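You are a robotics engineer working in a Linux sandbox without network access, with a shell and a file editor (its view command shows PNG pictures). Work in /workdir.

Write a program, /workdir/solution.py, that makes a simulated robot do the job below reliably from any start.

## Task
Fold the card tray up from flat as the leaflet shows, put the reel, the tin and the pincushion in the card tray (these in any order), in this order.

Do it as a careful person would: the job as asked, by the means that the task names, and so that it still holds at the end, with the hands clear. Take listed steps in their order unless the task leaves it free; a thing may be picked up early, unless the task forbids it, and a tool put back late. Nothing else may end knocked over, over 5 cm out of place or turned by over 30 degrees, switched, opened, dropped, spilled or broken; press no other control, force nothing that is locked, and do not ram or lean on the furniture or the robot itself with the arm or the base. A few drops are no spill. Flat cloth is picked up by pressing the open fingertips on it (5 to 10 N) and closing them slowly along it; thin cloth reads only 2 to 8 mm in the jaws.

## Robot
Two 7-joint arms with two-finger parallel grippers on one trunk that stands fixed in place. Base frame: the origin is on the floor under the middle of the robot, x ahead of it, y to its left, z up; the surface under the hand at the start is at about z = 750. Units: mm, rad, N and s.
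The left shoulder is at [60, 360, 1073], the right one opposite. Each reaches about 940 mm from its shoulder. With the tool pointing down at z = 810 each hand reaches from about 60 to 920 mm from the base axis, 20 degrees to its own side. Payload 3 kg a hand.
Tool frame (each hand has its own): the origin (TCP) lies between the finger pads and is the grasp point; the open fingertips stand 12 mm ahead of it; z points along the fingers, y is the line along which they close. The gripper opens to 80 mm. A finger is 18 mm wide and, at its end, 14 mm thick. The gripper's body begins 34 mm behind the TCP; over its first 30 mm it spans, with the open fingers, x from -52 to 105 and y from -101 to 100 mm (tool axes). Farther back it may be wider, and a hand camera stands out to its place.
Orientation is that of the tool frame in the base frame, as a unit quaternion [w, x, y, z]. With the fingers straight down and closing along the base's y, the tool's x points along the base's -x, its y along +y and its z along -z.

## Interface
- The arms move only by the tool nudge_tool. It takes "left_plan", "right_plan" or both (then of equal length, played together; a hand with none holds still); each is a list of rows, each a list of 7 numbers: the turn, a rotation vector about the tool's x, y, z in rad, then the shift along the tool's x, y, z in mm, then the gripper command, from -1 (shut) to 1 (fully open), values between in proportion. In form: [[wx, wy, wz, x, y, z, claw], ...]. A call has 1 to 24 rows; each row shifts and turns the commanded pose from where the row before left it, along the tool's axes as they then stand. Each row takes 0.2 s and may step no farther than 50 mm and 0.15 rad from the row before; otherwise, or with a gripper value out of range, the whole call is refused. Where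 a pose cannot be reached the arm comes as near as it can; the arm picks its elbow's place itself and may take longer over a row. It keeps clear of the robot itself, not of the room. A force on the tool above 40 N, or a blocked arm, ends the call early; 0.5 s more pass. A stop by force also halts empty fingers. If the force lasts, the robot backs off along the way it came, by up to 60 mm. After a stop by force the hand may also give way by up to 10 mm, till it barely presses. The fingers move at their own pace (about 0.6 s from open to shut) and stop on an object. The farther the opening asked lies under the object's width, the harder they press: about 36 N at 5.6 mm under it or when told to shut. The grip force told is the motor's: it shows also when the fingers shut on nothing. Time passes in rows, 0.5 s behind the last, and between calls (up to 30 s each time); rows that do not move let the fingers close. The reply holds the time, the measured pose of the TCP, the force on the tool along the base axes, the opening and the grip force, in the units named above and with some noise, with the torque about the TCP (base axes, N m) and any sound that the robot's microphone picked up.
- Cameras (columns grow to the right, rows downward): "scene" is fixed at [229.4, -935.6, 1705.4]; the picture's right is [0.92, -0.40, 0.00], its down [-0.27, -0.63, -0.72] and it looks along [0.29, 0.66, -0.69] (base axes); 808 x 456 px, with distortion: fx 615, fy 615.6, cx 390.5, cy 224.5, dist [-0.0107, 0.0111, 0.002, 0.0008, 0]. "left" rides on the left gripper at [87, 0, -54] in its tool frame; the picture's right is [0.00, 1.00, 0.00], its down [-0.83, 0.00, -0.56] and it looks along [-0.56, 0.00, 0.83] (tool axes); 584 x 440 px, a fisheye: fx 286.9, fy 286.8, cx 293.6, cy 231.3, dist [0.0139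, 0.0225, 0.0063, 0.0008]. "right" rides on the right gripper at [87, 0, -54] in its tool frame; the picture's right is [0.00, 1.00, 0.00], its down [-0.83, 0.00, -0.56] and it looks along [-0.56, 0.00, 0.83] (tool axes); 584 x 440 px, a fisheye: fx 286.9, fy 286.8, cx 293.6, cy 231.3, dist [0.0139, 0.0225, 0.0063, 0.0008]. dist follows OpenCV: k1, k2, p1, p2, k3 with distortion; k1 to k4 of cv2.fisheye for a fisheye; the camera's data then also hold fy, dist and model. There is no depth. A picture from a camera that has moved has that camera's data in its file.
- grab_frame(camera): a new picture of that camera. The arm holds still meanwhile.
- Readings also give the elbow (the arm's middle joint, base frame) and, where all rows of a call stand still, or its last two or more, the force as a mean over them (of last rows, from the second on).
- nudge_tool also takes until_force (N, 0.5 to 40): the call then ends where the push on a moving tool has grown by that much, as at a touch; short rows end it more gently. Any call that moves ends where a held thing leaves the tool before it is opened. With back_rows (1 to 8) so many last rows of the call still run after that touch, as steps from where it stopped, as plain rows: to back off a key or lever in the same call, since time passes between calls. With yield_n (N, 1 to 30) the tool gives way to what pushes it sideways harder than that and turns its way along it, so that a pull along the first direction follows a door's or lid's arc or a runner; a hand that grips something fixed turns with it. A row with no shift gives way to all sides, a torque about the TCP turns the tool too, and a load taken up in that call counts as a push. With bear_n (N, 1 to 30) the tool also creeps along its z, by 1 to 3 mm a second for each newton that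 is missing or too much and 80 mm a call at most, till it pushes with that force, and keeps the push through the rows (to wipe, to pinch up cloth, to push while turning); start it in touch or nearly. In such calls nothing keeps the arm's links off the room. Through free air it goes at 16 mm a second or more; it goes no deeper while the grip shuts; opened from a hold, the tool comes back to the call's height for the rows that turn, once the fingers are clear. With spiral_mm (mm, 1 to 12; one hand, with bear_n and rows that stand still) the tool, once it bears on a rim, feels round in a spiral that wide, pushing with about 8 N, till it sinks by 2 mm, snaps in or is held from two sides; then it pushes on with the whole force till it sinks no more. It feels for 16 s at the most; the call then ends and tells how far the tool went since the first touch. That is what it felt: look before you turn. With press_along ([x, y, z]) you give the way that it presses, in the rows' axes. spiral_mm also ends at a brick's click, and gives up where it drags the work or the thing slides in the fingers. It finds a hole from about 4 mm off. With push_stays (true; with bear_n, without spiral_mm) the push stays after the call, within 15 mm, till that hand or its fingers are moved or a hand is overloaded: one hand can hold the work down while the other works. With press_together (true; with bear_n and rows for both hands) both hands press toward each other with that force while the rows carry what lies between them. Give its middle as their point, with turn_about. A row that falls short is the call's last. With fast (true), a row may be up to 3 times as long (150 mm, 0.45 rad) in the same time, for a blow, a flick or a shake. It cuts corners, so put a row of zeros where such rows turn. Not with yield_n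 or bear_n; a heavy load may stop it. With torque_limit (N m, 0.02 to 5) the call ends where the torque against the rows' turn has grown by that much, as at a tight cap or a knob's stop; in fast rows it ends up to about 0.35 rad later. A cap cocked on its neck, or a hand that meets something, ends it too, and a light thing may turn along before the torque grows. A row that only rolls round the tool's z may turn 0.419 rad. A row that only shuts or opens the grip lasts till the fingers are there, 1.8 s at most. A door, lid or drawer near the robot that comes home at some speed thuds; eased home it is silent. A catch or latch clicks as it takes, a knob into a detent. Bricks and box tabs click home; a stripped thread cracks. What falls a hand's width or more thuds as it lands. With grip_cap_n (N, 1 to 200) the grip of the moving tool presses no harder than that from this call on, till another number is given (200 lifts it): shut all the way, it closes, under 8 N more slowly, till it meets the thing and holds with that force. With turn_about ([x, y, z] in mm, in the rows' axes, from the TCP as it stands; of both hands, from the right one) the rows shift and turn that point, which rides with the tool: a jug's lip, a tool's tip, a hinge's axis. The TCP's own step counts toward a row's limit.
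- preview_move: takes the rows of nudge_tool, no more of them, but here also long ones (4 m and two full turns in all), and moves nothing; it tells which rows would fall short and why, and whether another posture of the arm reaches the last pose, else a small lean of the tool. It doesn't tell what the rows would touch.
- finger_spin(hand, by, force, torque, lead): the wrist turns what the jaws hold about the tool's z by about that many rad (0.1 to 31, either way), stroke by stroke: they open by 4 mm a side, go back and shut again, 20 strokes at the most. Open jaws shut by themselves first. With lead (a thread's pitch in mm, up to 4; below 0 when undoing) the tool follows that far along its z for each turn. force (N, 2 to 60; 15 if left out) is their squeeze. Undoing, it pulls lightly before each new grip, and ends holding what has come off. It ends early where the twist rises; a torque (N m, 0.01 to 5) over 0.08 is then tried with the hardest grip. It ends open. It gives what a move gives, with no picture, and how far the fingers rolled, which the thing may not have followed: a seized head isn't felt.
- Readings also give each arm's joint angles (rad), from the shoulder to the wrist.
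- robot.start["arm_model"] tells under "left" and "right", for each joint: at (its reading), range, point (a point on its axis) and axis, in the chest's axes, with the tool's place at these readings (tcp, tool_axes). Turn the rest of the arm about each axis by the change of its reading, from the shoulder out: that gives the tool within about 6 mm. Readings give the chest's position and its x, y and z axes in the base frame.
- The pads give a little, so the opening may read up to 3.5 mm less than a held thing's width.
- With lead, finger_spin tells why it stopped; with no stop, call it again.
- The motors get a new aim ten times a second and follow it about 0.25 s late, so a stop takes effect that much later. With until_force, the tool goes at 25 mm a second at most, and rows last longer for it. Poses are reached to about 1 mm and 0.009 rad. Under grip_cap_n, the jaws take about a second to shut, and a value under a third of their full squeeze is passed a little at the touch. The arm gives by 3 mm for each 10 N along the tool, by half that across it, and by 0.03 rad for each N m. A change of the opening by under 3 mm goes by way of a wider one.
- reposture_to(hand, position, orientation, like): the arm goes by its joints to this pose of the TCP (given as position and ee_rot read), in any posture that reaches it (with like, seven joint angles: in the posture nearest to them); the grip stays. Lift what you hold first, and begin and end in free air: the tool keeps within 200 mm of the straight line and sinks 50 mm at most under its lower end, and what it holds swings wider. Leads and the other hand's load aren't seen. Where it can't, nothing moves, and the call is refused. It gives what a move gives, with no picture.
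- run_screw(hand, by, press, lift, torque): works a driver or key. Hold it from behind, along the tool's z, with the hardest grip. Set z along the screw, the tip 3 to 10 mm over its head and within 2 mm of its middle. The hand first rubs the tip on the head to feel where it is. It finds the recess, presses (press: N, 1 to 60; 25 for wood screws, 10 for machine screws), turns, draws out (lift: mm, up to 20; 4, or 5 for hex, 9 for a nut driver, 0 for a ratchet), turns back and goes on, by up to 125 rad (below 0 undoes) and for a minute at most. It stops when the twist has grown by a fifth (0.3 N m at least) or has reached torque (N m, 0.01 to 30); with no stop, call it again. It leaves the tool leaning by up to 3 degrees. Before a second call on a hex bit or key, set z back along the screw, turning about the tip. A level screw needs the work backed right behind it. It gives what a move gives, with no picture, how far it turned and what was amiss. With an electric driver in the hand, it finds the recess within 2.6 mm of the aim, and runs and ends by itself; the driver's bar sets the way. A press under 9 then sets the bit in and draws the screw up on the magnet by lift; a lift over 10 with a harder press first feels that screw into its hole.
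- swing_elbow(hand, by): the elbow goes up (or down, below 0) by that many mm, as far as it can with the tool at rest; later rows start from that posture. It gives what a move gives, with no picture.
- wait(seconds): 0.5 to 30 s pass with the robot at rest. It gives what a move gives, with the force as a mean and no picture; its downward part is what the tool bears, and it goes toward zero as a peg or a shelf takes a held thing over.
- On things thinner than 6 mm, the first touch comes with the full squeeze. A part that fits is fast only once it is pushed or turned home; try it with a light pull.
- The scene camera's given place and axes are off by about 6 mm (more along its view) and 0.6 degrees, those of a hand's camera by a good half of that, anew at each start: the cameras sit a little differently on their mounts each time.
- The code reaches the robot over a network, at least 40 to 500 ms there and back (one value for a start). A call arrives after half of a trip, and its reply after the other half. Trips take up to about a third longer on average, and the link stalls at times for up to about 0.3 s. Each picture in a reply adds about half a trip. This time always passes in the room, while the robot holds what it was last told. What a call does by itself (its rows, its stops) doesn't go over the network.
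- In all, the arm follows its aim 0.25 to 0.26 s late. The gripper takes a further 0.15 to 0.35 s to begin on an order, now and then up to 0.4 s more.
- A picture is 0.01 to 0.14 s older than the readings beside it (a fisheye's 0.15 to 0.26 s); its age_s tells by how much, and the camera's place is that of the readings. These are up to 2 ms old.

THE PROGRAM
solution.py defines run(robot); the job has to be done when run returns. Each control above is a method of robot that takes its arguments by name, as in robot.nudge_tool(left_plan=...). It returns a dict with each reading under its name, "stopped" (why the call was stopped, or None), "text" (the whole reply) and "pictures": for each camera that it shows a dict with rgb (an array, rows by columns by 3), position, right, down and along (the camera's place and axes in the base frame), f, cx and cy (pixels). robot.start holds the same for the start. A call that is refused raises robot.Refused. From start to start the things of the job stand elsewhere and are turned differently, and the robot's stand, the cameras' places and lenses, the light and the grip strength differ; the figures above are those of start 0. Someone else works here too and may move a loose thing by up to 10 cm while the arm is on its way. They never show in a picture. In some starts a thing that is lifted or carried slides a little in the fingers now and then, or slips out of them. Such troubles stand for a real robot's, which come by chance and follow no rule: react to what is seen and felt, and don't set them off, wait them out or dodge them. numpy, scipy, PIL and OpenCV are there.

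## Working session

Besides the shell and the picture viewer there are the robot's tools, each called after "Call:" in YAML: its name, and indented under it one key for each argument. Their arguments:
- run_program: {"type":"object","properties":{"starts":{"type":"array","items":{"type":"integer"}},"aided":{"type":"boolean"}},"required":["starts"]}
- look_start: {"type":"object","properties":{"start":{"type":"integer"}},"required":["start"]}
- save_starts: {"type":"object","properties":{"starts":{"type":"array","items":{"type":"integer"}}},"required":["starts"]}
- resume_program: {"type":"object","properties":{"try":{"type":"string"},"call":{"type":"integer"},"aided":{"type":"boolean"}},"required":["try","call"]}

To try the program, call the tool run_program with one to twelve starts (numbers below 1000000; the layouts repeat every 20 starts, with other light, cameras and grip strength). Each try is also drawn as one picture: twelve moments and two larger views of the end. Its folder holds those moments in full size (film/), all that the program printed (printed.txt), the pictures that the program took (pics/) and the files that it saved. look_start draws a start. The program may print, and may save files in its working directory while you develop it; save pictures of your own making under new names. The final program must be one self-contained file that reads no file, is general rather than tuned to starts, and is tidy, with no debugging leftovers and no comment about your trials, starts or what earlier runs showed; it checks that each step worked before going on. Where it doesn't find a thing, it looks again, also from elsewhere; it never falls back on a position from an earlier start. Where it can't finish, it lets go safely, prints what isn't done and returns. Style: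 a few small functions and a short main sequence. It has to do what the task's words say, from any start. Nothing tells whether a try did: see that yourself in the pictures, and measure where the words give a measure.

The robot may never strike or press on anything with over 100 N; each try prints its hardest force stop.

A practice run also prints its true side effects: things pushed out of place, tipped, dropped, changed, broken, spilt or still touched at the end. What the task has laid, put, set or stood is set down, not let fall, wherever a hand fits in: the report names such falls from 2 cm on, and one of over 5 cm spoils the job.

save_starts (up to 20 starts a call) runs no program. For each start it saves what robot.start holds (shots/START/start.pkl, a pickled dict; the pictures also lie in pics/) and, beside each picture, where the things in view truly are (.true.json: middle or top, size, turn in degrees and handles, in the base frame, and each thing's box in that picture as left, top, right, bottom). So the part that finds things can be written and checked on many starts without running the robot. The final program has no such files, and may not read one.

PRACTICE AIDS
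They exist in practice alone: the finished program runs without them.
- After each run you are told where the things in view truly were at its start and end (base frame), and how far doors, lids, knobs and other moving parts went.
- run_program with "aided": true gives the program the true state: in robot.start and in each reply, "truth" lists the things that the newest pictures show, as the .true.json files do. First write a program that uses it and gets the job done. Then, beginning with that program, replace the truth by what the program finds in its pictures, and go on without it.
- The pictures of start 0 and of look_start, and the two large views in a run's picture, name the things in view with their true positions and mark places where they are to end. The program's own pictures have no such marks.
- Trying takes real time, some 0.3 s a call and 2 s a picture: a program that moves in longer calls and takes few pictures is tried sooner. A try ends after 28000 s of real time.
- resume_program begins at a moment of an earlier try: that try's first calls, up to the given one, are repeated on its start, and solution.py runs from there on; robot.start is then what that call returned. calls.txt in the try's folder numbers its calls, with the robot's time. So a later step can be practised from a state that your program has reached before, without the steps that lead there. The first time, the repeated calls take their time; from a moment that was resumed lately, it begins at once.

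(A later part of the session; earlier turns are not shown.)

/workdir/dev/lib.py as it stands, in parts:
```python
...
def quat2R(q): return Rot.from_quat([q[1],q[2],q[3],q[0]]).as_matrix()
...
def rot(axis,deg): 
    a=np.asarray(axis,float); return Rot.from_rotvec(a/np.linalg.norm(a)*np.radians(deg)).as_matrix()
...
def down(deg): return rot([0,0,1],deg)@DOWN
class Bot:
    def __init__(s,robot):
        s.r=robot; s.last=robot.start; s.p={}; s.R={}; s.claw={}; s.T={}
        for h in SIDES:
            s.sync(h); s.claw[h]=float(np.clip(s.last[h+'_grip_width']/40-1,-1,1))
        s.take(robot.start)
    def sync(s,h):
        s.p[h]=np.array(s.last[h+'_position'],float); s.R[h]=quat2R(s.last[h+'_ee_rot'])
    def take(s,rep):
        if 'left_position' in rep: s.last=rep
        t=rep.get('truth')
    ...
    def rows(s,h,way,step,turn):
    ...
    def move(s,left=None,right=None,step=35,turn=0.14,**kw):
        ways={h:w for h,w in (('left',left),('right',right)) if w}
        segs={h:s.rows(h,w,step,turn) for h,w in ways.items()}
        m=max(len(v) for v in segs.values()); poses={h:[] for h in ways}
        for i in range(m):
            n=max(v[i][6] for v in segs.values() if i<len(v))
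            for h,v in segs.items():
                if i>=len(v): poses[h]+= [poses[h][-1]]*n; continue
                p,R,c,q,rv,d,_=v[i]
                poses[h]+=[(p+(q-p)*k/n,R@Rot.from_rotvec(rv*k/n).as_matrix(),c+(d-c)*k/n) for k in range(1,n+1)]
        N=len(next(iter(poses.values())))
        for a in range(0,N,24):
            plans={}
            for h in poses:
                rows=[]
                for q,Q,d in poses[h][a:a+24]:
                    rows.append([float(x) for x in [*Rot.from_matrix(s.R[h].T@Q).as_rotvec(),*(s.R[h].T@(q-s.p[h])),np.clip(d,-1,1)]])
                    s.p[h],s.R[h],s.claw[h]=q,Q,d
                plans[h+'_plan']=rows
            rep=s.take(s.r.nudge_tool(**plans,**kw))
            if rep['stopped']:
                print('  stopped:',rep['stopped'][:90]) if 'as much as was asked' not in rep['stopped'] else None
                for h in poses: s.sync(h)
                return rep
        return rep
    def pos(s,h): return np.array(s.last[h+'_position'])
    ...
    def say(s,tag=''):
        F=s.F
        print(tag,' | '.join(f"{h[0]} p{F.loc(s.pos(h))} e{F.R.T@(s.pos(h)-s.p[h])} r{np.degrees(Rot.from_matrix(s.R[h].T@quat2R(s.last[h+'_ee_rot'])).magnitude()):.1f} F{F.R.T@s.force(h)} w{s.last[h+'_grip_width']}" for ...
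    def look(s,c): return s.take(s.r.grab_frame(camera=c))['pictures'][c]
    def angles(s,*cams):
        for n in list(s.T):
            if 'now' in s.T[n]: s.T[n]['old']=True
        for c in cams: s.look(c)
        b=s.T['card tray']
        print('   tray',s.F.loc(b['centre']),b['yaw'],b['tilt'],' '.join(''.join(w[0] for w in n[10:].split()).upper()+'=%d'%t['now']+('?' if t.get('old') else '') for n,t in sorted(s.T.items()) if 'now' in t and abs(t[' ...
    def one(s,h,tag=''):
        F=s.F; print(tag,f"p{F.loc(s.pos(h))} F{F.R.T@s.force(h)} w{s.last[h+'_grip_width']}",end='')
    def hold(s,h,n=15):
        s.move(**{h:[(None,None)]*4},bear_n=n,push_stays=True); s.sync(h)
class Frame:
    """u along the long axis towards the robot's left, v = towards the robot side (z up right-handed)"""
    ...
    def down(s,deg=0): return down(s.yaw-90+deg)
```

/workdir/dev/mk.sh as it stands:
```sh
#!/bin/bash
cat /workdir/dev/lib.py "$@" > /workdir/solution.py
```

Call:
resume_program:
  try: "006_start0"
  call: 34
  aided: true

```text
start 0: the program ran to its end; ended at 172 s after 36 calls; force stops 1, the hardest at 40 N; side effects: kit tray right side is still touched; picture: runs/007_start0/film.png
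truly, at the start (base frame, mm): card tray middle [562.0, -28.0, 751.0], turned 78.0 degrees; reel middle [585.0, -404.0, 774.0], turned -109.0 degrees; card tray inside top [558.0, -28.0, 753.0], turned 78.0 degrees; tin middle [502.0, -370.0, 764.0], turned 116.0 degrees; pincushion middle [598.0, 286.0, 767.0], turned 129.0 degrees; card tray left inner wall middle [521.0, -226.0, 751.0], turned to 0.0 degrees (shut 90.0, open 0.0); card tray right wall top middle [597.0, 138.0, 751.0], turned to 0.0 degrees (shut 90.0, open 0.0); card tray right inner wall middle [603.0, 169.0, 751.0], turned to 0.0 degrees (shut 90.0, open 0.0); card tray right outer wall middle [590.0, 106.0, 751.0], turned to 0.0 degrees (shut 90.0, open 0.0); card tray right back ear middle [497.0, 123.0, 751.0], turned to 0.0 degrees (shut 90.0, open 0.0); card tray left wall top middle [528.0, -195.0, 751.0], turned to 0.0 degrees (shut 90.0, open 0.0); card tray left outer wall middle [534.0, -163.0, 751.0], turned to 0.0 degrees (shut 90.0, open 0.0); card tray left front ear middle [627.0, -179.0, 751.0], turned to 0.0 degrees (shut 90.0, open 0.0); card tray right front ear middle [682.0, 84.0, 751.0], turned to 0.0 degrees (shut 90.0, open 0.0); card tray left back ear middle [443.0, -141.0, 751.0], turned to 0.0 degrees (shut 90.0, open 0.0); card tray back wall middle [468.0, -9.0, 751.0], turned to 0.0 degrees (shut 90.0, open 0.0)
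truly, at the end (base frame, mm): card tray middle [582.0, -34.0, 752.0], turned 83.0 degrees; reel middle [585.0, -404.0, 774.0], turned -109.0 degrees; card tray inside top [578.0, -33.0, 753.0], turned 83.0 degrees; tin middle [502.0, -370.0, 764.0], turned 116.0 degrees; pincushion middle [598.0, 286.0, 767.0], turned 129.0 degrees; card tray right outer wall middle [599.0, 103.0, 751.0], turned to -0.1 degrees (shut 90.0, open 0.0); card tray right wall top middle [603.0, 135.0, 751.0], turned to 1.0 degrees (shut 90.0, open 0.0); card tray right inner wall middle [607.0, 166.0, 752.0], turned to -0.0 degrees (shut 90.0, open 0.0); card tray back wall middle [493.0, -23.0, 768.0], turned to 35.6 degrees (shut 90.0, open 0.0); card tray right back ear middle [510.0, 111.0, 767.0], turned to -0.9 degrees (shut 90.0, open 0.0); card tray left back ear middle [477.0, -156.0, 768.0], turned to 0.0 degrees (shut 90.0, open 0.0); card tray right front ear middle [692.0, 88.0, 752.0], turned to 1.1 degrees (shut 90.0, open 0.0); card tray left outer wall middle [565.0, -170.0, 752.0], turned to 0.1 degrees (shut 90.0, open 0.0); card tray front wall middle [677.0, -46.0, 752.0], turned to -0.0 degrees (shut 90.0, open 0.0); card tray left wall top middle [561.0, -202.0, 752.0], turned to -0.1 degrees (shut 90.0, open 0.0); card tray left inner wall middle [557.0, -234.0, 752.0], turned to -0.1 degrees (shut 90.0, open 0.0)
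truly, parts that move: card tray left inner wall turns from 90 (shut) to 0 (open) degrees: 0 at the start, -0.1 to 0 on the way, -0.1 at the end; card tray right wall top turns from 90 (shut) to 0 (open) degrees: 0 at the start, 0 to 1 on the way, 1 at the end; card tray right inner wall turns from 90 (shut) to 0 (open) degrees: 0 at the start, 0 to 0 on the way, -0 at the end; card tray right outer wall turns from 90 (shut) to 0 (open) degrees: 0 at the start, -0.1 to 1.9 on the way, -0.1 at the end; card tray right back ear turns from 90 (shut) to 0 (open) degrees: 0 at the start, -13.9 to 0 on the way, -0.9 at the end; card tray left wall top turns from 90 (shut) to 0 (open) degrees: 0 at the start, -0.1 to 0 on the way, -0.1 at the end; card tray left outer wall turns from 90 (shut) to 0 (open) degrees: 0 at the start, 0 to 0.7 on the way, 0.1 at the end; card tray left front ear turns from 90 (shut) to 0 (open) degrees: 0 at the start, 0 to 0.1 on the way, 0.1 at the end
arc45 p[-64.  122.9  45.6] F[-0.2  2.3 -0.6] w0.1   tray [-0.5 -3.1  5. ] 81.0 2 BW=39 RFE=1 ROW=1 RWT=0
arc65 p[-64.2 108.6  57.3] F[-1.5  4.5 -0.6] w0.1   tray [-0.3 -4.1  5. ] 81.0 2 BW=55 RFE=1 ROW=1 RWT=0
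arc85 p[-65.3  87.9  62. ] F[-1.4  6.9  0.7] w0.1   tray [  0.8 -10.    4. ] 83.0 1 BW=69 RBE=-8 RFE=1 ROW=1 RWT=0
push80 p[-64.9  82.   54.2] F[-1.2  8.8  8. ] w0.1   tray [  2.3 -12.8   1. ] 83.0 0 BW=71 RBE=-13 RFE=1 RWT=0
   tray [  2.3 -12.8   2. ] 83.0 0 BW=37 RBE=-1 RFE=1 RWT=0
push60 p[-65.   60.3  50.4] F[ 0.1 -0.6  0.2] w0.1   tray [  2.3 -12.8   2. ] 83.0 0 BW=35 RBE=-1 RFE=1 RWT=0
   tray [  2.1 -11.8   2. ] 83.0 0 BW=35 RBE=-1 RFE=1 RWT=0
push45 p[-64.9  44.8  52.1] F[-0.5  0.  -0.4] w0.1   tray [  2.1 -11.8   2. ] 83.0 0 BW=35 RBE=-1 RFE=1 RWT=0
   tray [  2.1 -11.8   2. ] 83.0 0 BW=35 RBE=-1 RFE=1 RWT=0
push30 p[-64.2  29.8  50.5] F[-0.   0.2 -0.4] w0.1   tray [  1.1 -12.    2. ] 83.0 0 BW=35 RBE=-1 RFE=1 RWT=0
   tray [  1.1 -12.    2. ] 83.0 0 BW=35 RBE=-1 RFE=1 RWT=0
push15 p[-64.7  14.9  51.2] F[0.9 0.3 0.8] w0.1   tray [  1.1 -12.    2. ] 83.0 0 BW=35 RBE=0 RFE=1 RWT=0
   tray [  1.1 -12.    2. ] 83.0 0 BW=35 RBE=0 RFE=1 RWT=0
   tray [  0.9 -11.    2. ] 83.0 0 BW=35 RBE=0 RFE=1 RWT=0
   tray [  0.9 -11.    2. ] 83.0 0 BW=35 RBE=0 RFE=1 RWT=1
   tray [  0.9 -11.    2. ] 83.0 0 BW=35 RBE=0 RFE=1 RWT=1
```

```bash
cd /workdir; tail -1 runs/007_start0/calls.txt; cat > dev/e3.py <<'E'
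def run(robot):
    b=Bot(robot); b.look('right')
    t=b.T['card tray']; b.F=F=Frame(t['centre'],t['yaw'])
    H=[(None,None)]; U=-70
    b.move(right=[(F(U,100,100),None),(F(U,160,100),None)])
    b.move(left=[(b.pos('left')+[0,0,80],None),(F(110,-90,100),F.down(-175)),(F(95,-85,18),None)]); b.hold('left',25); b.say()
    def arc(a,d=10):
        a=np.radians(a); return F(U,66.5+58.5*np.cos(a)+1.5*np.sin(a)+13.5,1.5+58.5*np.sin(a)-d+12)
    b.move(right=[(F(U,150,45),None),(F(U,150,36),None),(arc(33),None)],step=10)
    for a0,a1 in [(33,50),(50,70),(70,90)]:
        b.move(right=[(arc(a),None) for a in np.linspace(a0,a1,6)[1:]]+H*3); b.one('right',f'arc{a1}'); b.angles('right')
    for v in (80,60,45,30,15):
        b.move(right=[(F(U,v,42),None)]+H*3,step=6); b.one('right',f'push{v}'); b.angles('right')
        b.move(right=[(F(U,130,42),None)]+H*2,step=10); b.angles('right')
    for i in range(3):
        robot.wait(seconds=20); b.angles('right')
E
dev/mk.sh dev/e3.py
```

```text
70 171.5 s grab_frame
```

Call:
resume_program:
  try: "006_start0"
  call: 34
  aided: true

```text
start 0: the program ran to its end; ended at 179 s after 37 calls; force stops 0; side effects: kit tray front is still touched; kit tray right front ear is still touched; picture: runs/008_start0/film.png
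truly, at the start (base frame, mm): card tray middle [562.0, -28.0, 751.0], turned 78.0 degrees; reel middle [585.0, -404.0, 774.0], turned -109.0 degrees; card tray inside top [558.0, -28.0, 753.0], turned 78.0 degrees; tin middle [502.0, -370.0, 764.0], turned 116.0 degrees; pincushion middle [598.0, 286.0, 767.0], turned 129.0 degrees; card tray left inner wall middle [521.0, -226.0, 751.0], turned to 0.0 degrees (shut 90.0, open 0.0); card tray right wall top middle [597.0, 138.0, 751.0], turned to 0.0 degrees (shut 90.0, open 0.0); card tray right inner wall middle [603.0, 169.0, 751.0], turned to 0.0 degrees (shut 90.0, open 0.0); card tray right outer wall middle [590.0, 106.0, 751.0], turned to 0.0 degrees (shut 90.0, open 0.0); card tray right back ear middle [497.0, 123.0, 751.0], turned to 0.0 degrees (shut 90.0, open 0.0); card tray left wall top middle [528.0, -195.0, 751.0], turned to 0.0 degrees (shut 90.0, open 0.0); card tray left outer wall middle [534.0, -163.0, 751.0], turned to 0.0 degrees (shut 90.0, open 0.0); card tray left front ear middle [627.0, -179.0, 751.0], turned to 0.0 degrees (shut 90.0, open 0.0); card tray right front ear middle [682.0, 84.0, 751.0], turned to 0.0 degrees (shut 90.0, open 0.0); card tray left back ear middle [443.0, -141.0, 751.0], turned to 0.0 degrees (shut 90.0, open 0.0); card tray back wall middle [468.0, -9.0, 751.0], turned to 0.0 degrees (shut 90.0, open 0.0)
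truly, at the end (base frame, mm): card tray middle [595.0, -47.0, 752.0], turned 89.0 degrees; reel middle [585.0, -404.0, 774.0], turned -109.0 degrees; card tray inside top [591.0, -47.0, 753.0], turned 89.0 degrees; tin middle [502.0, -370.0, 764.0], turned 116.0 degrees; card tray right front ear middle [691.0, 86.0, 751.0], turned to -0.0 degrees (shut 90.0, open 0.0); card tray right outer wall middle [596.0, 90.0, 752.0], turned to 0.4 degrees (shut 90.0, open 0.0); card tray front wall middle [691.0, -48.0, 751.0], turned to 0.1 degrees (shut 90.0, open 0.0); card tray back wall middle [523.0, -46.0, 780.0], turned to 78.7 degrees (shut 90.0, open 0.0); card tray right wall top middle [597.0, 123.0, 752.0], turned to -0.0 degrees (shut 90.0, open 0.0); card tray left back ear middle [521.0, -181.0, 779.0], turned to -1.1 degrees (shut 90.0, open 0.0); card tray right inner wall middle [597.0, 154.0, 752.0], turned to -0.0 degrees (shut 90.0, open 0.0); card tray right back ear middle [524.0, 88.0, 779.0], turned to -1.1 degrees (shut 90.0, open 0.0); card tray left outer wall middle [593.0, -185.0, 752.0], turned to 0.3 degrees (shut 90.0, open 0.0); card tray left wall top middle [593.0, -217.0, 752.0], turned to -0.1 degrees (shut 90.0, open 0.0); card tray left front ear middle [688.0, -183.0, 752.0], turned to 0.1 degrees (shut 90.0, open 0.0); card tray left inner wall middle [593.0, -249.0, 752.0], turned to -0.1 degrees (shut 90.0, open 0.0)
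truly, parts that move: card tray left inner wall turns from 90 (shut) to 0 (open) degrees: 0 at the start, -0.1 to 0 on the way, -0.1 at the end; card tray right wall top turns from 90 (shut) to 0 (open) degrees: 0 at the start, 0 to 0 on the way, -0 at the end; card tray right inner wall turns from 90 (shut) to 0 (open) degrees: 0 at the start, 0 to 0 on the way, -0 at the end; card tray right outer wall turns from 90 (shut) to 0 (open) degrees: 0 at the start, 0 to 0.5 on the way, 0.4 at the end; card tray right back ear turns from 90 (shut) to 0 (open) degrees: 0 at the start, -2.9 to 0 on the way, -1.1 at the end; card tray left wall top turns from 90 (shut) to 0 (open) degrees: 0 at the start, -0.1 to 0 on the way, -0.1 at the end; card tray left outer wall turns from 90 (shut) to 0 (open) degrees: 0 at the start, 0 to 0.6 on the way, 0.3 at the end; card tray left front ear turns from 90 (shut) to 0 (open) degrees: 0 at the start, 0 to 0.1 on the way, 0.1 at the end
 l p[ 94.  -85.9  15.2] e[0. 0. 0.] r0.0 F[ 3.5  6.  24.5] w80.2 | r p[-69.9 160.4  99.8] e[ 0.1  0.4 -0.2] r0.0 F[0.2 0.5 0.4] w0.0
arc50 p[-70.1 122.6  49.1] F[-3.3  4.5  1. ] w0.0   tray [-0.5 -3.1  2. ] 81.0 0 BW=38
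arc70 p[-70.  104.7  61.1] F[-2.5 10.7  8.7] w0.0   tray [-0.3 -4.1  1. ] 81.0 0 BW=57
arc90 p[-69.6  81.5  69.3] F[-6.1  5.7 16.2] w0.0   tray [-0.1 -5.1  1. ] 81.0 0 BW=82
push80 p[-68.9  78.4  53.1] F[-4.3  4.6 27.3] w0.0   tray [-0.1 -5.1  1. ] 81.0 0 BW=88
   tray [-0.1 -5.1  2. ] 81.0 0 BW=46
push60 p[-70.   63.8  42.8] F[0.4 6.5 2.8] w0.0   tray [-1.1 -5.3  1. ] 81.0 0 BW=110
   tray [-1.1 -5.3  2. ] 81.0 0 BW=56
push45 p[-72.9  47.9  42.4] F[-0.7  7.9  0.9] w0.0   tray [-2.6 -8.6  5. ] 82.0 3 BW=134 FW=3
   tray [-1.7 -7.4  2. ] 82.0 0 BW=70
push30 p[-73.8  32.8  42.6] F[-3.3  8.8  1.5] w0.0   tray [ -6.3 -16.3   5. ] 85.0 3 BW=136 FW=3 LBE=-2 RBE=-2
   tray [ -5.3 -16.2   2. ] 85.0 0 BW=76 LBE=-1 RBE=-1
push15 p[-75.   17.8  42.3] F[-4.8  8.1  2.1] w0.0   tray [-10.3 -28.2   5. ] 90.0 3 BW=136 FW=2 LBE=-2 RBE=-2
   tray [-10.4 -27.2   2. ] 90.0 0 BW=78 LBE=-1 RBE=-1
   tray [ -9.6 -26.1   2. ] 89.0 0 BW=78 LBE=-1 RBE=-1
   tray [ -9.6 -26.1   2. ] 89.0 0 BW=78 LBE=-1 RBE=-1
   tray [ -9.6 -26.1   2. ] 89.0 0 BW=78 LBE=-1 RBE=-1
```

```bash
cd /workdir; cat > dev/ops.py <<'E'
H=[(None,None)]
TIP=12.3
def reframe(b,*cams):
    for c in cams: b.look(c)
    t=b.T['card tray']; b.F=Frame(t['centre'],t['yaw']); return b.F
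def sd(a): return np.sin(np.radians(a))
def cd(a): return np.cos(np.radians(a))
def side(h): return 1 if h=='left' else -1
def other(h): return 'right' if h=='left' else 'left'
def across(F,h): return F.down(-90*side(h))
def up(b,h,z=130):
    p=b.pos(h).copy(); b.sync(h); p[2]=750+z; b.move(**{h:[(p,None)]})
def press_at(b,h,u,v,n=30):
    F=b.F
    b.move(**{h:[(F(u,v,130),across(F,h),80),(F(u,v,19),None)]}); b.hold(h,n)
def swing(b,h,out,r,a0,a1,P,seg=25,tag=''):
    """carry a panel's edge, at radius r, from a0 to a1 pushing towards its hinge"""
    n=int(np.ceil((a1-a0)/seg)); Z=np.array([0,0,1.])
    pt=lambda a:r*(out*cd(a)+Z*sd(a))
    for k in range(n):
        s,e=a0+(a1-a0)*k/n,a0+(a1-a0)*(k+1)/n; p0=b.p[h].copy()
        d=-pt((s+e)/2)/r
        b.move(**{h:[(p0+pt(a)-pt(s),None) for a in np.linspace(s,e,7)[1:]]+H*2},bear_n=P,press_along=[float(x) for x in b.R[h].T@d])
        b.one(h,f'{tag}{e:.0f}'); b.angles(h)
def bear(b,h,d,P,n=5):
    b.move(**{h:H*n},bear_n=P,press_along=[float(x) for x in b.R[h].T@d]); b.sync(h)
def table_touch(b,h):
    b.move(**{h:[(b.p[h]-[0,0,20],None)]},step=3,until_force=2); b.sync(h); return b.pos(h)[2]-750
def lift_wall(b,h,s,U,P=7):
    F=b.F
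    b.move(**{h:[(F(U,s*146,110),across(F,h),0),(F(U,s*146,20),None)]})
    z0=table_touch(b,h)
    b.move(**{h:[(F(U,s*141,z0+0.3),None)]},step=2)
    bear(b,h,-s*F.v,P); b.one(h,'edge'); print()
    swing(b,h,s*F.v,58,0,48,P,seg=16,tag='lift')
    b.sync(h); b.move(**{h:[(b.p[h]+s*F.v*15+[0,0,-8],None),(b.p[h]+s*F.v*35+[0,0,-8],None)]},step=8); up(b,h,110); b.angles(h)
def bend_wall(b,h,s,U,P=4):
    F=b.F
    b.move(**{h:[(F(U,s*146,110),across(F,h),0),(F(U,s*146,TIP+8),None),(F(U,s*137,TIP+8),None)]})
    bear(b,h,-s*F.v,P); b.one(h,'edge'); b.angles(h)
    swing(b,h,s*F.v,58,22,80,P,seg=20,tag='bend'); b.sync(h)
    arc=lambda a,r=46:(F(U,s*(66.5+1.5*sd(a)+r*cd(a)+13.5),1.5-1.5*cd(a)+r*sd(a)+TIP),None)
    b.move(**{h:[arc(a) for a in (90,100,110,120,128)]+H*2},step=6); b.one(h,'over'); b.angles(h)
    b.move(**{h:[arc(a) for a in (135,142,150)]},step=2,until_force=3); b.move(**{h:H*3}); b.one(h,'stop'); b.angles(h)
    b.move(**{h:H*20}); b.one(h,'dwell'); b.angles(h)
    b.move(**{h:[arc(a) for a in (120,105,90)]+[(F(U,s*115,58),None)]},step=10); up(b,h,110); b.angles(h)
def fold_ear(b,h,s,r=42):
    F=b.F; e=side(h)
    def arc(a):
        m=13.5*abs(cd(a))+9*sd(a)+1.5
        return (F(e*(105+r*cd(a)+m*sd(a)),s*(76-r*sd(a)+m*cd(a)),36+TIP),None)
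    b.move(**{h:[(F(e*147,s*112,110),across(F,h),0),(F(e*147,s*112,48),None)]})
    for seq in ((0,15,30,45),(60,75,90),(105,120,130),(140,)):
        b.move(**{h:[arc(a) for a in seq]+H*3},step=7); b.one(h,f'ear{seq[-1]}'); b.angles(h)
    b.move(**{h:H*12})
    b.move(**{h:[arc(a) for a in (120,100,80,60,45)]},step=12); up(b,h,110); b.angles(h)
E
cat > dev/e4.py <<'E'
def run(robot):
    b=Bot(robot); F=reframe(b)
    b.move(right=[(F(-120,0,200),across(F,'right'),0)],left=[(F(120,0,200),across(F,'left'),80)])
    press_at(b,'left',70,0)
    for s in (1,-1):
        lift_wall(b,'right',s,-50); reframe(b)
    b.move(right=[(b.F(-100,0,130),None)])
    up(b,'left',110); press_at(b,'left',208,0); reframe(b,'right')
    for s in (1,-1):
        bend_wall(b,'right',s,78); reframe(b)
    for s in (1,-1):
        fold_ear(b,'right',s); reframe(b)
    b.look('scene')
E
dev/mk.sh dev/ops.py dev/e4.py
```

```text
(no output)
```

Call:
run_program:
  starts: [0]
  aided: true

```text
start 0: the program ran to its end; ended at 131 s after 100 calls; force stops 1, the hardest at 40 N; side effects: kit tray right inner is still touched; picture: runs/009_start0/film.png
truly, at the start (base frame, mm): card tray middle [562.0, -28.0, 751.0], turned 78.0 degrees; reel middle [585.0, -404.0, 774.0], turned -109.0 degrees; card tray inside top [558.0, -28.0, 753.0], turned 78.0 degrees; tin middle [502.0, -370.0, 764.0], turned 116.0 degrees; pincushion middle [598.0, 286.0, 767.0], turned 129.0 degrees; card tray left inner wall middle [521.0, -226.0, 751.0], turned to 0.0 degrees (shut 90.0, open 0.0); card tray right wall top middle [597.0, 138.0, 751.0], turned to 0.0 degrees (shut 90.0, open 0.0); card tray right inner wall middle [603.0, 169.0, 751.0], turned to 0.0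 degrees (shut 90.0, open 0.0); card tray right outer wall middle [590.0, 106.0, 751.0], turned to 0.0 degrees (shut 90.0, open 0.0); card tray right back ear middle [497.0, 123.0, 751.0], turned to 0.0 degrees (shut 90.0, open 0.0); card tray left wall top middle [528.0, -195.0, 751.0], turned to 0.0 degrees (shut 90.0, open 0.0); card tray left outer wall middle [534.0, -163.0, 751.0], turned to 0.0 degrees (shut 90.0, open 0.0); card tray left front ear middle [627.0, -179.0, 751.0], turned to 0.0 degrees (shut 90.0, open 0.0); card tray right front ear middle [682.0, 84.0, 751.0], turned to 0.0 degrees (shut 90.0, open 0.0); card tray left back ear middle [443.0, -141.0, 751.0], turned to 0.0 degrees (shut 90.0, open 0.0); card tray back wall middle [468.0, -9.0, 751.0], turned to 0.0 degrees (shut 90.0, open 0.0)
truly, at the end (base frame, mm): card tray middle [559.0, -26.0, 752.0], turned 76.0 degrees; reel middle [585.0, -404.0, 774.0], turned -109.0 degrees; card tray inside top [555.0, -25.0, 753.0], turned 76.0 degrees; tin middle [502.0, -370.0, 764.0], turned 116.0 degrees; pincushion middle [598.0, 286.0, 767.0], turned 129.0 degrees; card tray right inner wall middle [607.0, 169.0, 751.0], turned to 0.4 degrees (shut 90.0, open 0.0); card tray right wall top middle [600.0, 138.0, 751.0], turned to -0.3 degrees (shut 90.0, open 0.0); card tray right outer wall middle [592.0, 107.0, 751.0], turned to -0.0 degrees (shut 90.0, open 0.0); card tray left front ear middle [618.0, -180.0, 752.0], turned to -0.0 degrees (shut 90.0, open 0.0); card tray right front ear middle [683.0, 82.0, 752.0], turned to 0.0 degrees (shut 90.0, open 0.0); card tray right back ear middle [500.0, 127.0, 752.0], turned to 0.0 degrees (shut 90.0, open 0.0); card tray left outer wall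 middle [526.0, -160.0, 752.0], turned to 0.0 degrees (shut 90.0, open 0.0); card tray left wall top middle [518.0, -191.0, 752.0], turned to -0.0 degrees (shut 90.0, open 0.0); card tray left inner wall middle [510.0, -222.0, 752.0], turned to 0.0 degrees (shut 90.0, open 0.0); card tray left back ear middle [435.0, -134.0, 752.0], turned to 0.0 degrees (shut 90.0, open 0.0); card tray front wall middle [652.0, -49.0, 752.0], turned to 0.8 degrees (shut 90.0, open 0.0)
truly, parts that move: card tray left inner wall turns from 90 (shut) to 0 (open) degrees: 0 at the start, 0 to 0 on the way, 0 at the end; card tray right wall top turns from 90 (shut) to 0 (open) degrees: 0 at the start, -0.3 to 0 on the way, -0.3 at the end; card tray right inner wall turns from 90 (shut) to 0 (open) degrees: 0 at the start, 0 to 0.4 on the way, 0.4 at the end; card tray right outer wall turns from 90 (shut) to 0 (open) degrees: 0 at the start, 0 to 0 on the way, -0 at the end; card tray right back ear turns from 90 (shut) to 0 (open) degrees: 0 at the start, 0 to 0 on the way, 0 at the end; card tray left wall top turns from 90 (shut) to 0 (open) degrees: 0 at the start, 0 to 0 on the way, -0 at the end; card tray left outer wall turns from 90 (shut) to 0 (open) degrees: 0 at the start, 0 to 0 on the way, 0 at the end; card tray left front ear turns from 90 (shut) to 0 (open) degrees: 0 at the start, 0 to 0 on the way, -0 at the end
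   tray [-0.8 -1.2  1. ] 78.0 0 
lift48 p[-62.9 108.5 118. ] F[-0.3 -0.5 -0.4] w0.0   tray [-0.8 -1.2  1. ] 78.0 0 
   tray [-0.8 -1.2  1. ] 78.0 0 
  stopped: stopped in row 5 (right hand): the force on the tool passed its limit at 40 N (the reading
edge p[ -50.6 -135.2   13.3] F[-2.5 -2.2  0.4] w0.0
lift16 p[ -49.6 -117.    27. ] F[-0.1  0.1  0.7] w0.0   tray [1.9 5.5 1. ] 76.0 0 FW=0
lift32 p[-49.3 -88.9  32.5] F[-0.2  0.5  0.3] w0.0   tray [1.9 5.5 1. ] 76.0 0 FW=0
lift48 p[-50.1 -60.2  30.2] F[-0.2 -0.   0.7] w0.0   tray [1.9 5.5 1. ] 76.0 0 FW=0
   tray [1.9 5.5 1. ] 76.0 0 FW=0
edge p[ 46.1 108.7 113.7] F[ 0.2  0.  -0.2] w0.0   tray [0. 0. 2.] 76.0 0 FW=0
bend41 p[ 45.5 107.5 114.1] F[ 0.1  0.2 -0.4] w0.0   tray [0. 0. 2.] 76.0 0 FW=0
bend61 p[ 45.6  98.7 118. ] F[0.8 0.7 0.1] w0.0   tray [0. 0. 2.] 76.0 0 FW=0
bend80 p[ 45.9  97.6 117.7] F[ 0.9 -0.3  0.2] w0.0   tray [0. 0. 2.] 76.0 0 FW=0
over p[ 47.   98.1 117.3] F[ 0.4 -0.2  0.6] w0.0   tray [0. 0. 2.] 76.0 0 FW=0
stop p[ 46.4  86.2 104.7] F[ 0.1 -0.4  0.2] w0.0   tray [0. 0. 2.] 76.0 0 FW=0
dwell p[ 46.4  86.2 104.7] F[-0.3 -0.2  0.3] w0.0   tray [0. 0. 2.] 76.0 0 FW=0
   tray [0. 0. 2.] 76.0 0 FW=0
edge p[ 46.7  95.7 109.4] F[0.7 0.1 0.4] w0.0   tray [0. 0. 2.] 76.0 0 FW=0
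bend41 p[ 46.7  97.2 110.8] F[-0.7 -0.3 -0.3] w0.0   tray [0. 0. 2.] 76.0 0 FW=0
bend61 p[ 46.8 109.1 113.7] F[-0.5 -0.4 -0.1] w0.0   tray [0. 0. 2.] 76.0 0 FW=0
bend80 p[ 46.2 131.6 107.1] F[ 0.   0.2 -0.1] w0.0   tray [0. 0. 2.] 76.0 0 FW=0
over p[ 47.7 126.7 105.8] F[-0.4  0.4  0.4] w0.0   tray [0. 0. 2.] 76.0 0 FW=0
stop p[ 47.6 136.3  93.8] F[-0.3 -0.3 -1. ] w0.0   tray [0. 0. 2.] 76.0 0 FW=0
dwell p[ 47.6 136.3  93.8] F[-0.3  0.5  0. ] w0.0   tray [ 0.2 -1.   2. ] 76.0 0 FW=0
   tray [ 0.2 -1.   2. ] 76.0 0 FW=0
ear45 p[-148.5   60.    46.3] F[-0.2  0.4 -0.7] w0.0   tray [0. 0. 2.] 76.0 0 FW=0?
ear90 p[-116.1   34.5   48.4] F[ 0.9 -0.3  0.3] w0.0   tray [0. 0. 2.] 76.0 0 FW=0?
ear130 p[-91.2  34.2  49.4] F[-0.  -0.2 -0.6] w0.0   tray [0. 0. 2.] 76.0 0 FW=0?
ear140 p[-84.   35.5  48.8] F[0.1 0.  0.5] w0.0   tray [0. 0. 2.] 76.0 0 FW=0?
   tray [0. 0. 2.] 76.0 0 FW=0?
ear45 p[-149.   -58.4   49.7] F[ 0.9  0.1 -0.6] w0.0   tray [0. 0. 2.] 76.0 0 FW=0
ear90 p[-116.2  -33.5   49. ] F[-0.1  0.2 -0.4] w0.0   tray [0. 0. 2.] 76.0 0 FW=0
ear130 p[-91.5 -31.1  49.6] F[ 0.4 -0.7  0.2] w0.0   tray [0. 0. 2.] 76.0 0 FW=0
ear140 p[-84.2 -34.7  50.8] F[-0.2  0.9  0.1] w0.0   tray [0. 0. 2.] 76.0 0 FW=0
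   tray [0. 0. 2.] 76.0 0 FW=0
```

```bash
cd /workdir/runs/009_start0; head -8 printed.txt | cut -c1-200; head -8 calls.txt
```

```text
edge p[-62.9 114.9 112.4] F[-1.2 -0.2  0.6] w0.0
lift16 p[-63.  112.5 115.4] F[-0.   1.5 -0.2] w0.0   tray [-0.8 -1.2  1. ] 78.0 0 
lift32 p[-63.5 111.1 117. ] F[-0.3 -0.8 -0.6] w0.0   tray [-0.8 -1.2  1. ] 78.0 0 
lift48 p[-62.9 108.5 118. ] F[-0.3 -0.5 -0.4] w0.0   tray [-0.8 -1.2  1. ] 78.0 0 
   tray [-0.8 -1.2  1. ] 78.0 0 
  stopped: stopped in row 5 (right hand): the force on the tool passed its limit at 40 N (the reading
edge p[ -50.6 -135.2   13.3] F[-2.5 -2.2  0.4] w0.0
lift16 p[ -49.6 -117.    27. ] F[-0.1  0.1  0.7] w0.0   tray [1.9 5.5 1. ] 76.0 0 FW=0
1 3.3 s nudge_tool
2 5.4 s nudge_tool
3 6.8 s nudge_tool
4 8.6 s nudge_tool
5 10.7 s nudge_tool
6 15.2 s nudge_tool
7 16.4 s nudge_tool
8 17.5 s nudge_tool
```

View /workdir/runs/009_start0/film/01_4s.png

```text
The path /workdir/runs/009_start0/film/01_4s.png does not exist. Please provide a valid path.
```

```bash
cd /workdir; python3 - <<'E'
s=open('dev/lib.py').read()
s=s.replace("""            if rep['stopped']:""","""            ex=[l for l in rep['text'].split('\\n') if not l.startswith(('left_','right_','clock','chest','left joints allow','right joints allow')) and 'as much as was asked' not in l]
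            if ex and s.verbose: print('  TEXT',[l[:s.verbose] for l in ex])
            if not rep['stopped'] and 'bear_n' not in kw and any(np.linalg.norm(s.pos(h)-s.p[h])>12 for h in poses):
                print(ex); s.say('SHORT'); raise SystemExit
            if rep['stopped']:""")
s=s.replace("class Bot:\n","class Bot:\n    verbose=0\n")
open('dev/lib.py','w').write(s)
E
cat > dev/e5.py <<'E'
def prev(b,h,way):
    p,R=b.pos(h),quat2R(b.last[h+'_ee_rot']); rows=[]
    for q,Q in way:
        rows.append([float(x) for x in [*Rot.from_matrix(R.T@Q).as_rotvec(),*(R.T@(q-p)),b.claw[h]]]); p,R=q,Q
    return b.r.preview_move(**{h+'_plan':rows})
def run(robot):
    b=Bot(robot); F=reframe(b); b.verbose=300
    b.move(right=[(F(-160,0,200),across(F,'right'),0)],left=[(F(120,0,200),across(F,'left'),80)])
    b.move(left=[(F(70,0,19),None)])
    R=across(F,'right')
    r=prev(b,'right',[(F(-50,146,110),R)]); print(r.keys()); print(r['text'])
    r=prev(b,'right',[(F(-160,146,20),R)]+[(F(u,146,20),R) for u in range(-90,0,10)]); print(r['text'])
E
dev/mk.sh dev/ops.py dev/e5.py
```

```text
(no output)
```

Call:
run_program:
  starts: [0]
  aided: true

```text
start 0: the program ran to its end; ended at 6 s after 4 calls; force stops 0; side effects: none; picture: runs/010_start0/film.png
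truly, at the start (base frame, mm): card tray middle [562.0, -28.0, 751.0], turned 78.0 degrees; reel middle [585.0, -404.0, 774.0], turned -109.0 degrees; card tray inside top [558.0, -28.0, 753.0], turned 78.0 degrees; tin middle [502.0, -370.0, 764.0], turned 116.0 degrees; pincushion middle [598.0, 286.0, 767.0], turned 129.0 degrees; card tray left inner wall middle [521.0, -226.0, 751.0], turned to 0.0 degrees (shut 90.0, open 0.0); card tray right wall top middle [597.0, 138.0, 751.0], turned to 0.0 degrees (shut 90.0, open 0.0); card tray right inner wall middle [603.0, 169.0, 751.0], turned to 0.0 degrees (shut 90.0, open 0.0); card tray right outer wall middle [590.0, 106.0, 751.0], turned to 0.0 degrees (shut 90.0, open 0.0); card tray right back ear middle [497.0, 123.0, 751.0], turned to 0.0 degrees (shut 90.0, open 0.0); card tray left wall top middle [528.0, -195.0, 751.0], turned to 0.0 degrees (shut 90.0, open 0.0); card tray left outer wall middle [534.0, -163.0, 751.0], turned to 0.0 degrees (shut 90.0, open 0.0); card tray left front ear middle [627.0, -179.0, 751.0], turned to 0.0 degrees (shut 90.0, open 0.0); card tray right front ear middle [682.0, 84.0, 751.0], turned to 0.0 degrees (shut 90.0, open 0.0); card tray left back ear middle [443.0, -141.0, 751.0], turned to 0.0 degrees (shut 90.0, open 0.0); card tray back wall middle [468.0, -9.0, 751.0], turned to 0.0 degrees (shut 90.0, open 0.0)
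truly, at the end (base frame, mm): card tray middle [562.0, -28.0, 751.0], turned 78.0 degrees; reel middle [585.0, -404.0, 774.0], turned -109.0 degrees; card tray inside top [558.0, -28.0, 753.0], turned 78.0 degrees; tin middle [502.0, -370.0, 764.0], turned 116.0 degrees; pincushion middle [598.0, 286.0, 767.0], turned 129.0 degrees; card tray right outer wall middle [590.0, 106.0, 751.0], turned to 0.0 degrees (shut 90.0, open 0.0); card tray right wall top middle [597.0, 138.0, 751.0], turned to 0.0 degrees (shut 90.0, open 0.0); card tray right front ear middle [682.0, 84.0, 751.0], turned to 0.0 degrees (shut 90.0, open 0.0); card tray right back ear middle [497.0, 123.0, 751.0], turned to 0.0 degrees (shut 90.0, open 0.0); card tray front wall middle [656.0, -48.0, 751.0], turned to 0.0 degrees (shut 90.0, open 0.0); card tray back wall middle [468.0, -9.0, 751.0], turned to 0.0 degrees (shut 90.0, open 0.0); card tray right inner wall middle [603.0, 169.0, 751.0], turned to 0.0 degrees (shut 90.0, open 0.0); card tray left wall top middle [528.0, -195.0, 751.0], turned to 0.0 degrees (shut 90.0, open 0.0); card tray left outer wall middle [534.0, -163.0, 751.0], turned to 0.0 degrees (shut 90.0, open 0.0); card tray left inner wall middle [521.0, -226.0, 751.0], turned to 0.0 degrees (shut 90.0, open 0.0); card tray left back ear middle [443.0, -141.0, 751.0], turned to 0.0 degrees (shut 90.0, open 0.0)
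truly, parts that move: card tray left inner wall turns from 90 (shut) to 0 (open) degrees: 0 at the start, 0 to 0 on the way, 0 at the end; card tray right wall top turns from 90 (shut) to 0 (open) degrees: 0 at the start, 0 to 0 on the way, 0 at the end; card tray right inner wall turns from 90 (shut) to 0 (open) degrees: 0 at the start, 0 to 0 on the way, 0 at the end; card tray right outer wall turns from 90 (shut) to 0 (open) degrees: 0 at the start, 0 to 0 on the way, 0 at the end; card tray right back ear turns from 90 (shut) to 0 (open) degrees: 0 at the start, 0 to 0 on the way, 0 at the end; card tray left wall top turns from 90 (shut) to 0 (open) degrees: 0 at the start, 0 to 0 on the way, 0 at the end; card tray left outer wall turns from 90 (shut) to 0 (open) degrees: 0 at the start, 0 to 0 on the way, 0 at the end; card tray left front ear turns from 90 (shut) to 0 (open) degrees: 0 at the start, 0 to 0 on the way, 0 at the end
dict_keys(['stopped', 'text', 'every row is in reach', 'truth', 'pictures'])
every row is in reach
right hand would fall short: row 7, 8, 9, 10 (row 7: the arm would meet the other arm; short by 9.0 mm and 0.0 rad; no clear posture reaches the last pose from here; it does with the tool turned by [0.262, -0.052, 0.0] rad about the base axes)
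```

```bash
cd /workdir; cat > dev/e5.py <<'E'
import re
def prev(b,h,way):
    p,R=b.pos(h),quat2R(b.last[h+'_ee_rot']); rows=[]
    for q,Q in way:
        rows.append([float(x) for x in [*Rot.from_matrix(R.T@Q).as_rotvec(),*(R.T@(q-p)),b.claw[h]]]); p,R=q,Q
    return b.r.preview_move(**{h+'_plan':rows})
def lean(F,h,d): return rot(F.v,d*side(h))@across(F,h)
def run(robot):
    b=Bot(robot); F=reframe(b); b.verbose=300
    b.move(right=[(F(-200,0,200),across(F,'right'),0)],left=[(F(120,0,200),across(F,'left'),80)])
    for x,yaw in ((470,90),(700,90),(560,75),(560,105)):
      b.F=F=Frame((x,0),yaw)
      for l1,l2 in ((0,0),(0,15),(10,10)):
        b.move(left=[(F(70,0,60),lean(F,'left',l1))],right=[(F(-200,0,200),across(F,'right'))])
        R=lean(F,'right',l2); out=[]
        for z in (0,55,100):
            o=[]
            for v in (140,50,-50,-140):
                us=list(range(-110,60,8))
                t=prev(b,'right',[(F(-200,v,60+z),R)]+[(F(u,v,60+z),R) for u in us])['text']
                m=re.search(r'row (\d+)',t); o.append(70-us[max(0,int(m.group(1))-3)] if m else 0)
            out.append(o)
        print(x,yaw,l1,l2,out)
E
dev/mk.sh dev/ops.py dev/e5.py
```

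```text
(no output)
```

Call:
run_program:
  starts: [0]
  aided: true

```text
start 0: the program ran to its end; ended at 42 s after 157 calls; force stops 0; side effects: none; picture: runs/011_start0/film.png
truly, at the start (base frame, mm): card tray middle [562.0, -28.0, 751.0], turned 78.0 degrees; reel middle [585.0, -404.0, 774.0], turned -109.0 degrees; card tray inside top [558.0, -28.0, 753.0], turned 78.0 degrees; tin middle [502.0, -370.0, 764.0], turned 116.0 degrees; pincushion middle [598.0, 286.0, 767.0], turned 129.0 degrees; card tray left inner wall middle [521.0, -226.0, 751.0], turned to 0.0 degrees (shut 90.0, open 0.0); card tray right wall top middle [597.0, 138.0, 751.0], turned to 0.0 degrees (shut 90.0, open 0.0); card tray right inner wall middle [603.0, 169.0, 751.0], turned to 0.0 degrees (shut 90.0, open 0.0); card tray right outer wall middle [590.0, 106.0, 751.0], turned to 0.0 degrees (shut 90.0, open 0.0); card tray right back ear middle [497.0, 123.0, 751.0], turned to 0.0 degrees (shut 90.0, open 0.0); card tray left wall top middle [528.0, -195.0, 751.0], turned to 0.0 degrees (shut 90.0, open 0.0); card tray left outer wall middle [534.0, -163.0, 751.0], turned to 0.0 degrees (shut 90.0, open 0.0); card tray left front ear middle [627.0, -179.0, 751.0], turned to 0.0 degrees (shut 90.0, open 0.0); card tray right front ear middle [682.0, 84.0, 751.0], turned to 0.0 degrees (shut 90.0, open 0.0); card tray left back ear middle [443.0, -141.0, 751.0], turned to 0.0 degrees (shut 90.0, open 0.0); card tray back wall middle [468.0, -9.0, 751.0], turned to 0.0 degrees (shut 90.0, open 0.0)
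truly, at the end (base frame, mm): card tray middle [562.0, -28.0, 751.0], turned 78.0 degrees; reel middle [585.0, -404.0, 774.0], turned -109.0 degrees; card tray inside top [558.0, -28.0, 753.0], turned 78.0 degrees; tin middle [502.0, -370.0, 764.0], turned 116.0 degrees; pincushion middle [598.0, 286.0, 767.0], turned 129.0 degrees; card tray right outer wall middle [590.0, 106.0, 751.0], turned to 0.0 degrees (shut 90.0, open 0.0); card tray right back ear middle [497.0, 123.0, 751.0], turned to 0.0 degrees (shut 90.0, open 0.0); card tray right wall top middle [597.0, 138.0, 751.0], turned to 0.0 degrees (shut 90.0, open 0.0); card tray back wall middle [468.0, -9.0, 751.0], turned to 0.0 degrees (shut 90.0, open 0.0); card tray right inner wall middle [603.0, 169.0, 751.0], turned to 0.0 degrees (shut 90.0, open 0.0); card tray right front ear middle [682.0, 84.0, 751.0], turned to 0.0 degrees (shut 90.0, open 0.0); card tray front wall middle [656.0, -48.0, 751.0], turned to 0.0 degrees (shut 90.0, open 0.0); card tray left front ear middle [627.0, -179.0, 751.0], turned to 0.0 degrees (shut 90.0, open 0.0); card tray left outer wall middle [534.0, -163.0, 751.0], turned to 0.0 degrees (shut 90.0, open 0.0); card tray left wall top middle [528.0, -195.0, 751.0], turned to 0.0 degrees (shut 90.0, open 0.0); card tray left inner wall middle [521.0, -226.0, 751.0], turned to 0.0 degrees (shut 90.0, open 0.0)
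truly, parts that move: card tray left inner wall turns from 90 (shut) to 0 (open) degrees: 0 at the start, 0 to 0 on the way, 0 at the end; card tray right wall top turns from 90 (shut) to 0 (open) degrees: 0 at the start, 0 to 0 on the way, 0 at the end; card tray right inner wall turns from 90 (shut) to 0 (open) degrees: 0 at the start, 0 to 0 on the way, 0 at the end; card tray right outer wall turns from 90 (shut) to 0 (open) degrees: 0 at the start, 0 to 0 on the way, 0 at the end; card tray right back ear turns from 90 (shut) to 0 (open) degrees: 0 at the start, 0 to 0 on the way, 0 at the end; card tray left wall top turns from 90 (shut) to 0 (open) degrees: 0 at the start, 0 to 0 on the way, 0 at the end; card tray left outer wall turns from 90 (shut) to 0 (open) degrees: 0 at the start, 0 to 0 on the way, 0 at the end; card tray left front ear turns from 90 (shut) to 0 (open) degrees: 0 at the start, 0 to 0 on the way, 0 at the end
470 90 0 0 [[100, 76, 76, 36], [100, 84, 84, 36], [108, 84, 92, 44]]
470 90 0 15 [[44, 36, 44, 0], [60, 52, 52, 0], [84, 68, 76, 28]]
470 90 10 10 [[52, 44, 28, 0], [60, 52, 36, 0], [84, 52, 52, 0]]
700 90 0 0 [[124, 108, 108, 180], [124, 108, 92, 180], [132, 100, 84, 180]]
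700 90 0 15 [[76, 52, 60, 172], [84, 68, 44, 164], [108, 76, 68, 164]]
700 90 10 10 [[68, 52, 60, 180], [76, 60, 44, 180], [100, 68, 52, 180]]
560 75 0 0 [[132, 124, 84, 44], [132, 124, 84, 44], [140, 124, 92, 44]]
560 75 0 15 [[84, 68, 44, 0], [100, 84, 52, 0], [124, 108, 76, 28]]
560 75 10 10 [[76, 76, 28, 0], [92, 84, 36, 0], [108, 100, 52, 0]]
560 105 0 0 [[84, 76, 76, 100], [84, 84, 84, 100], [84, 84, 84, 76]]
560 105 0 15 [[28, 36, 36, 52], [44, 52, 44, 44], [68, 76, 76, 28]]
560 105 10 10 [[36, 28, 20, 28], [44, 36, 28, 20], [60, 52, 44, 0]]
```

```bash
cd /workdir; python3 - <<'E'
s=open('dev/ops.py').read()
s=s.replace("""def press_at(b,h,u,v,n=30):
    F=b.F
    b.move(**{h:[(F(u,v,130),across(F,h),80),(F(u,v,19),None)]}); b.hold(h,n)""",
"""def lean(F,h,d): return rot(F.v,d*side(h))@across(F,h)
def press_at(b,h,u,v,n=30,l=12):
    F=b.F
    b.move(**{h:[(F(u,v,110),lean(F,h,l),80),(F(u,v,20),None)]})
    b.move(**{h:H*4},bear_n=n,push_stays=True,press_along=[float(x) for x in b.R[h].T@[0,0,-1]]); b.sync(h); b.say('hold')""")
s=s.replace("swing(b,h,s*F.v,58,0,48,P,seg=16,tag='lift')","swing(b,h,s*F.v,58,0,42,P,seg=14,tag='lift')").replace("58,22,80,P,seg=20","58,17,80,P,seg=21").replace("TIP+8),None),(F(U,s*137,TIP+8)","TIP+5),None),(F(U,s*139,TIP+5)")
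open('dev/ops.py','w').write(s)
s=open('dev/e4.py').read()
s=s.replace("s,-50)","s,-58)").replace("F(-120,0,200)","F(-140,0,200)").replace("s,78)","s,75)")
open('dev/e4.py','w').write(s)
E
dev/mk.sh dev/ops.py dev/e4.py
```

```text
(no output)
```

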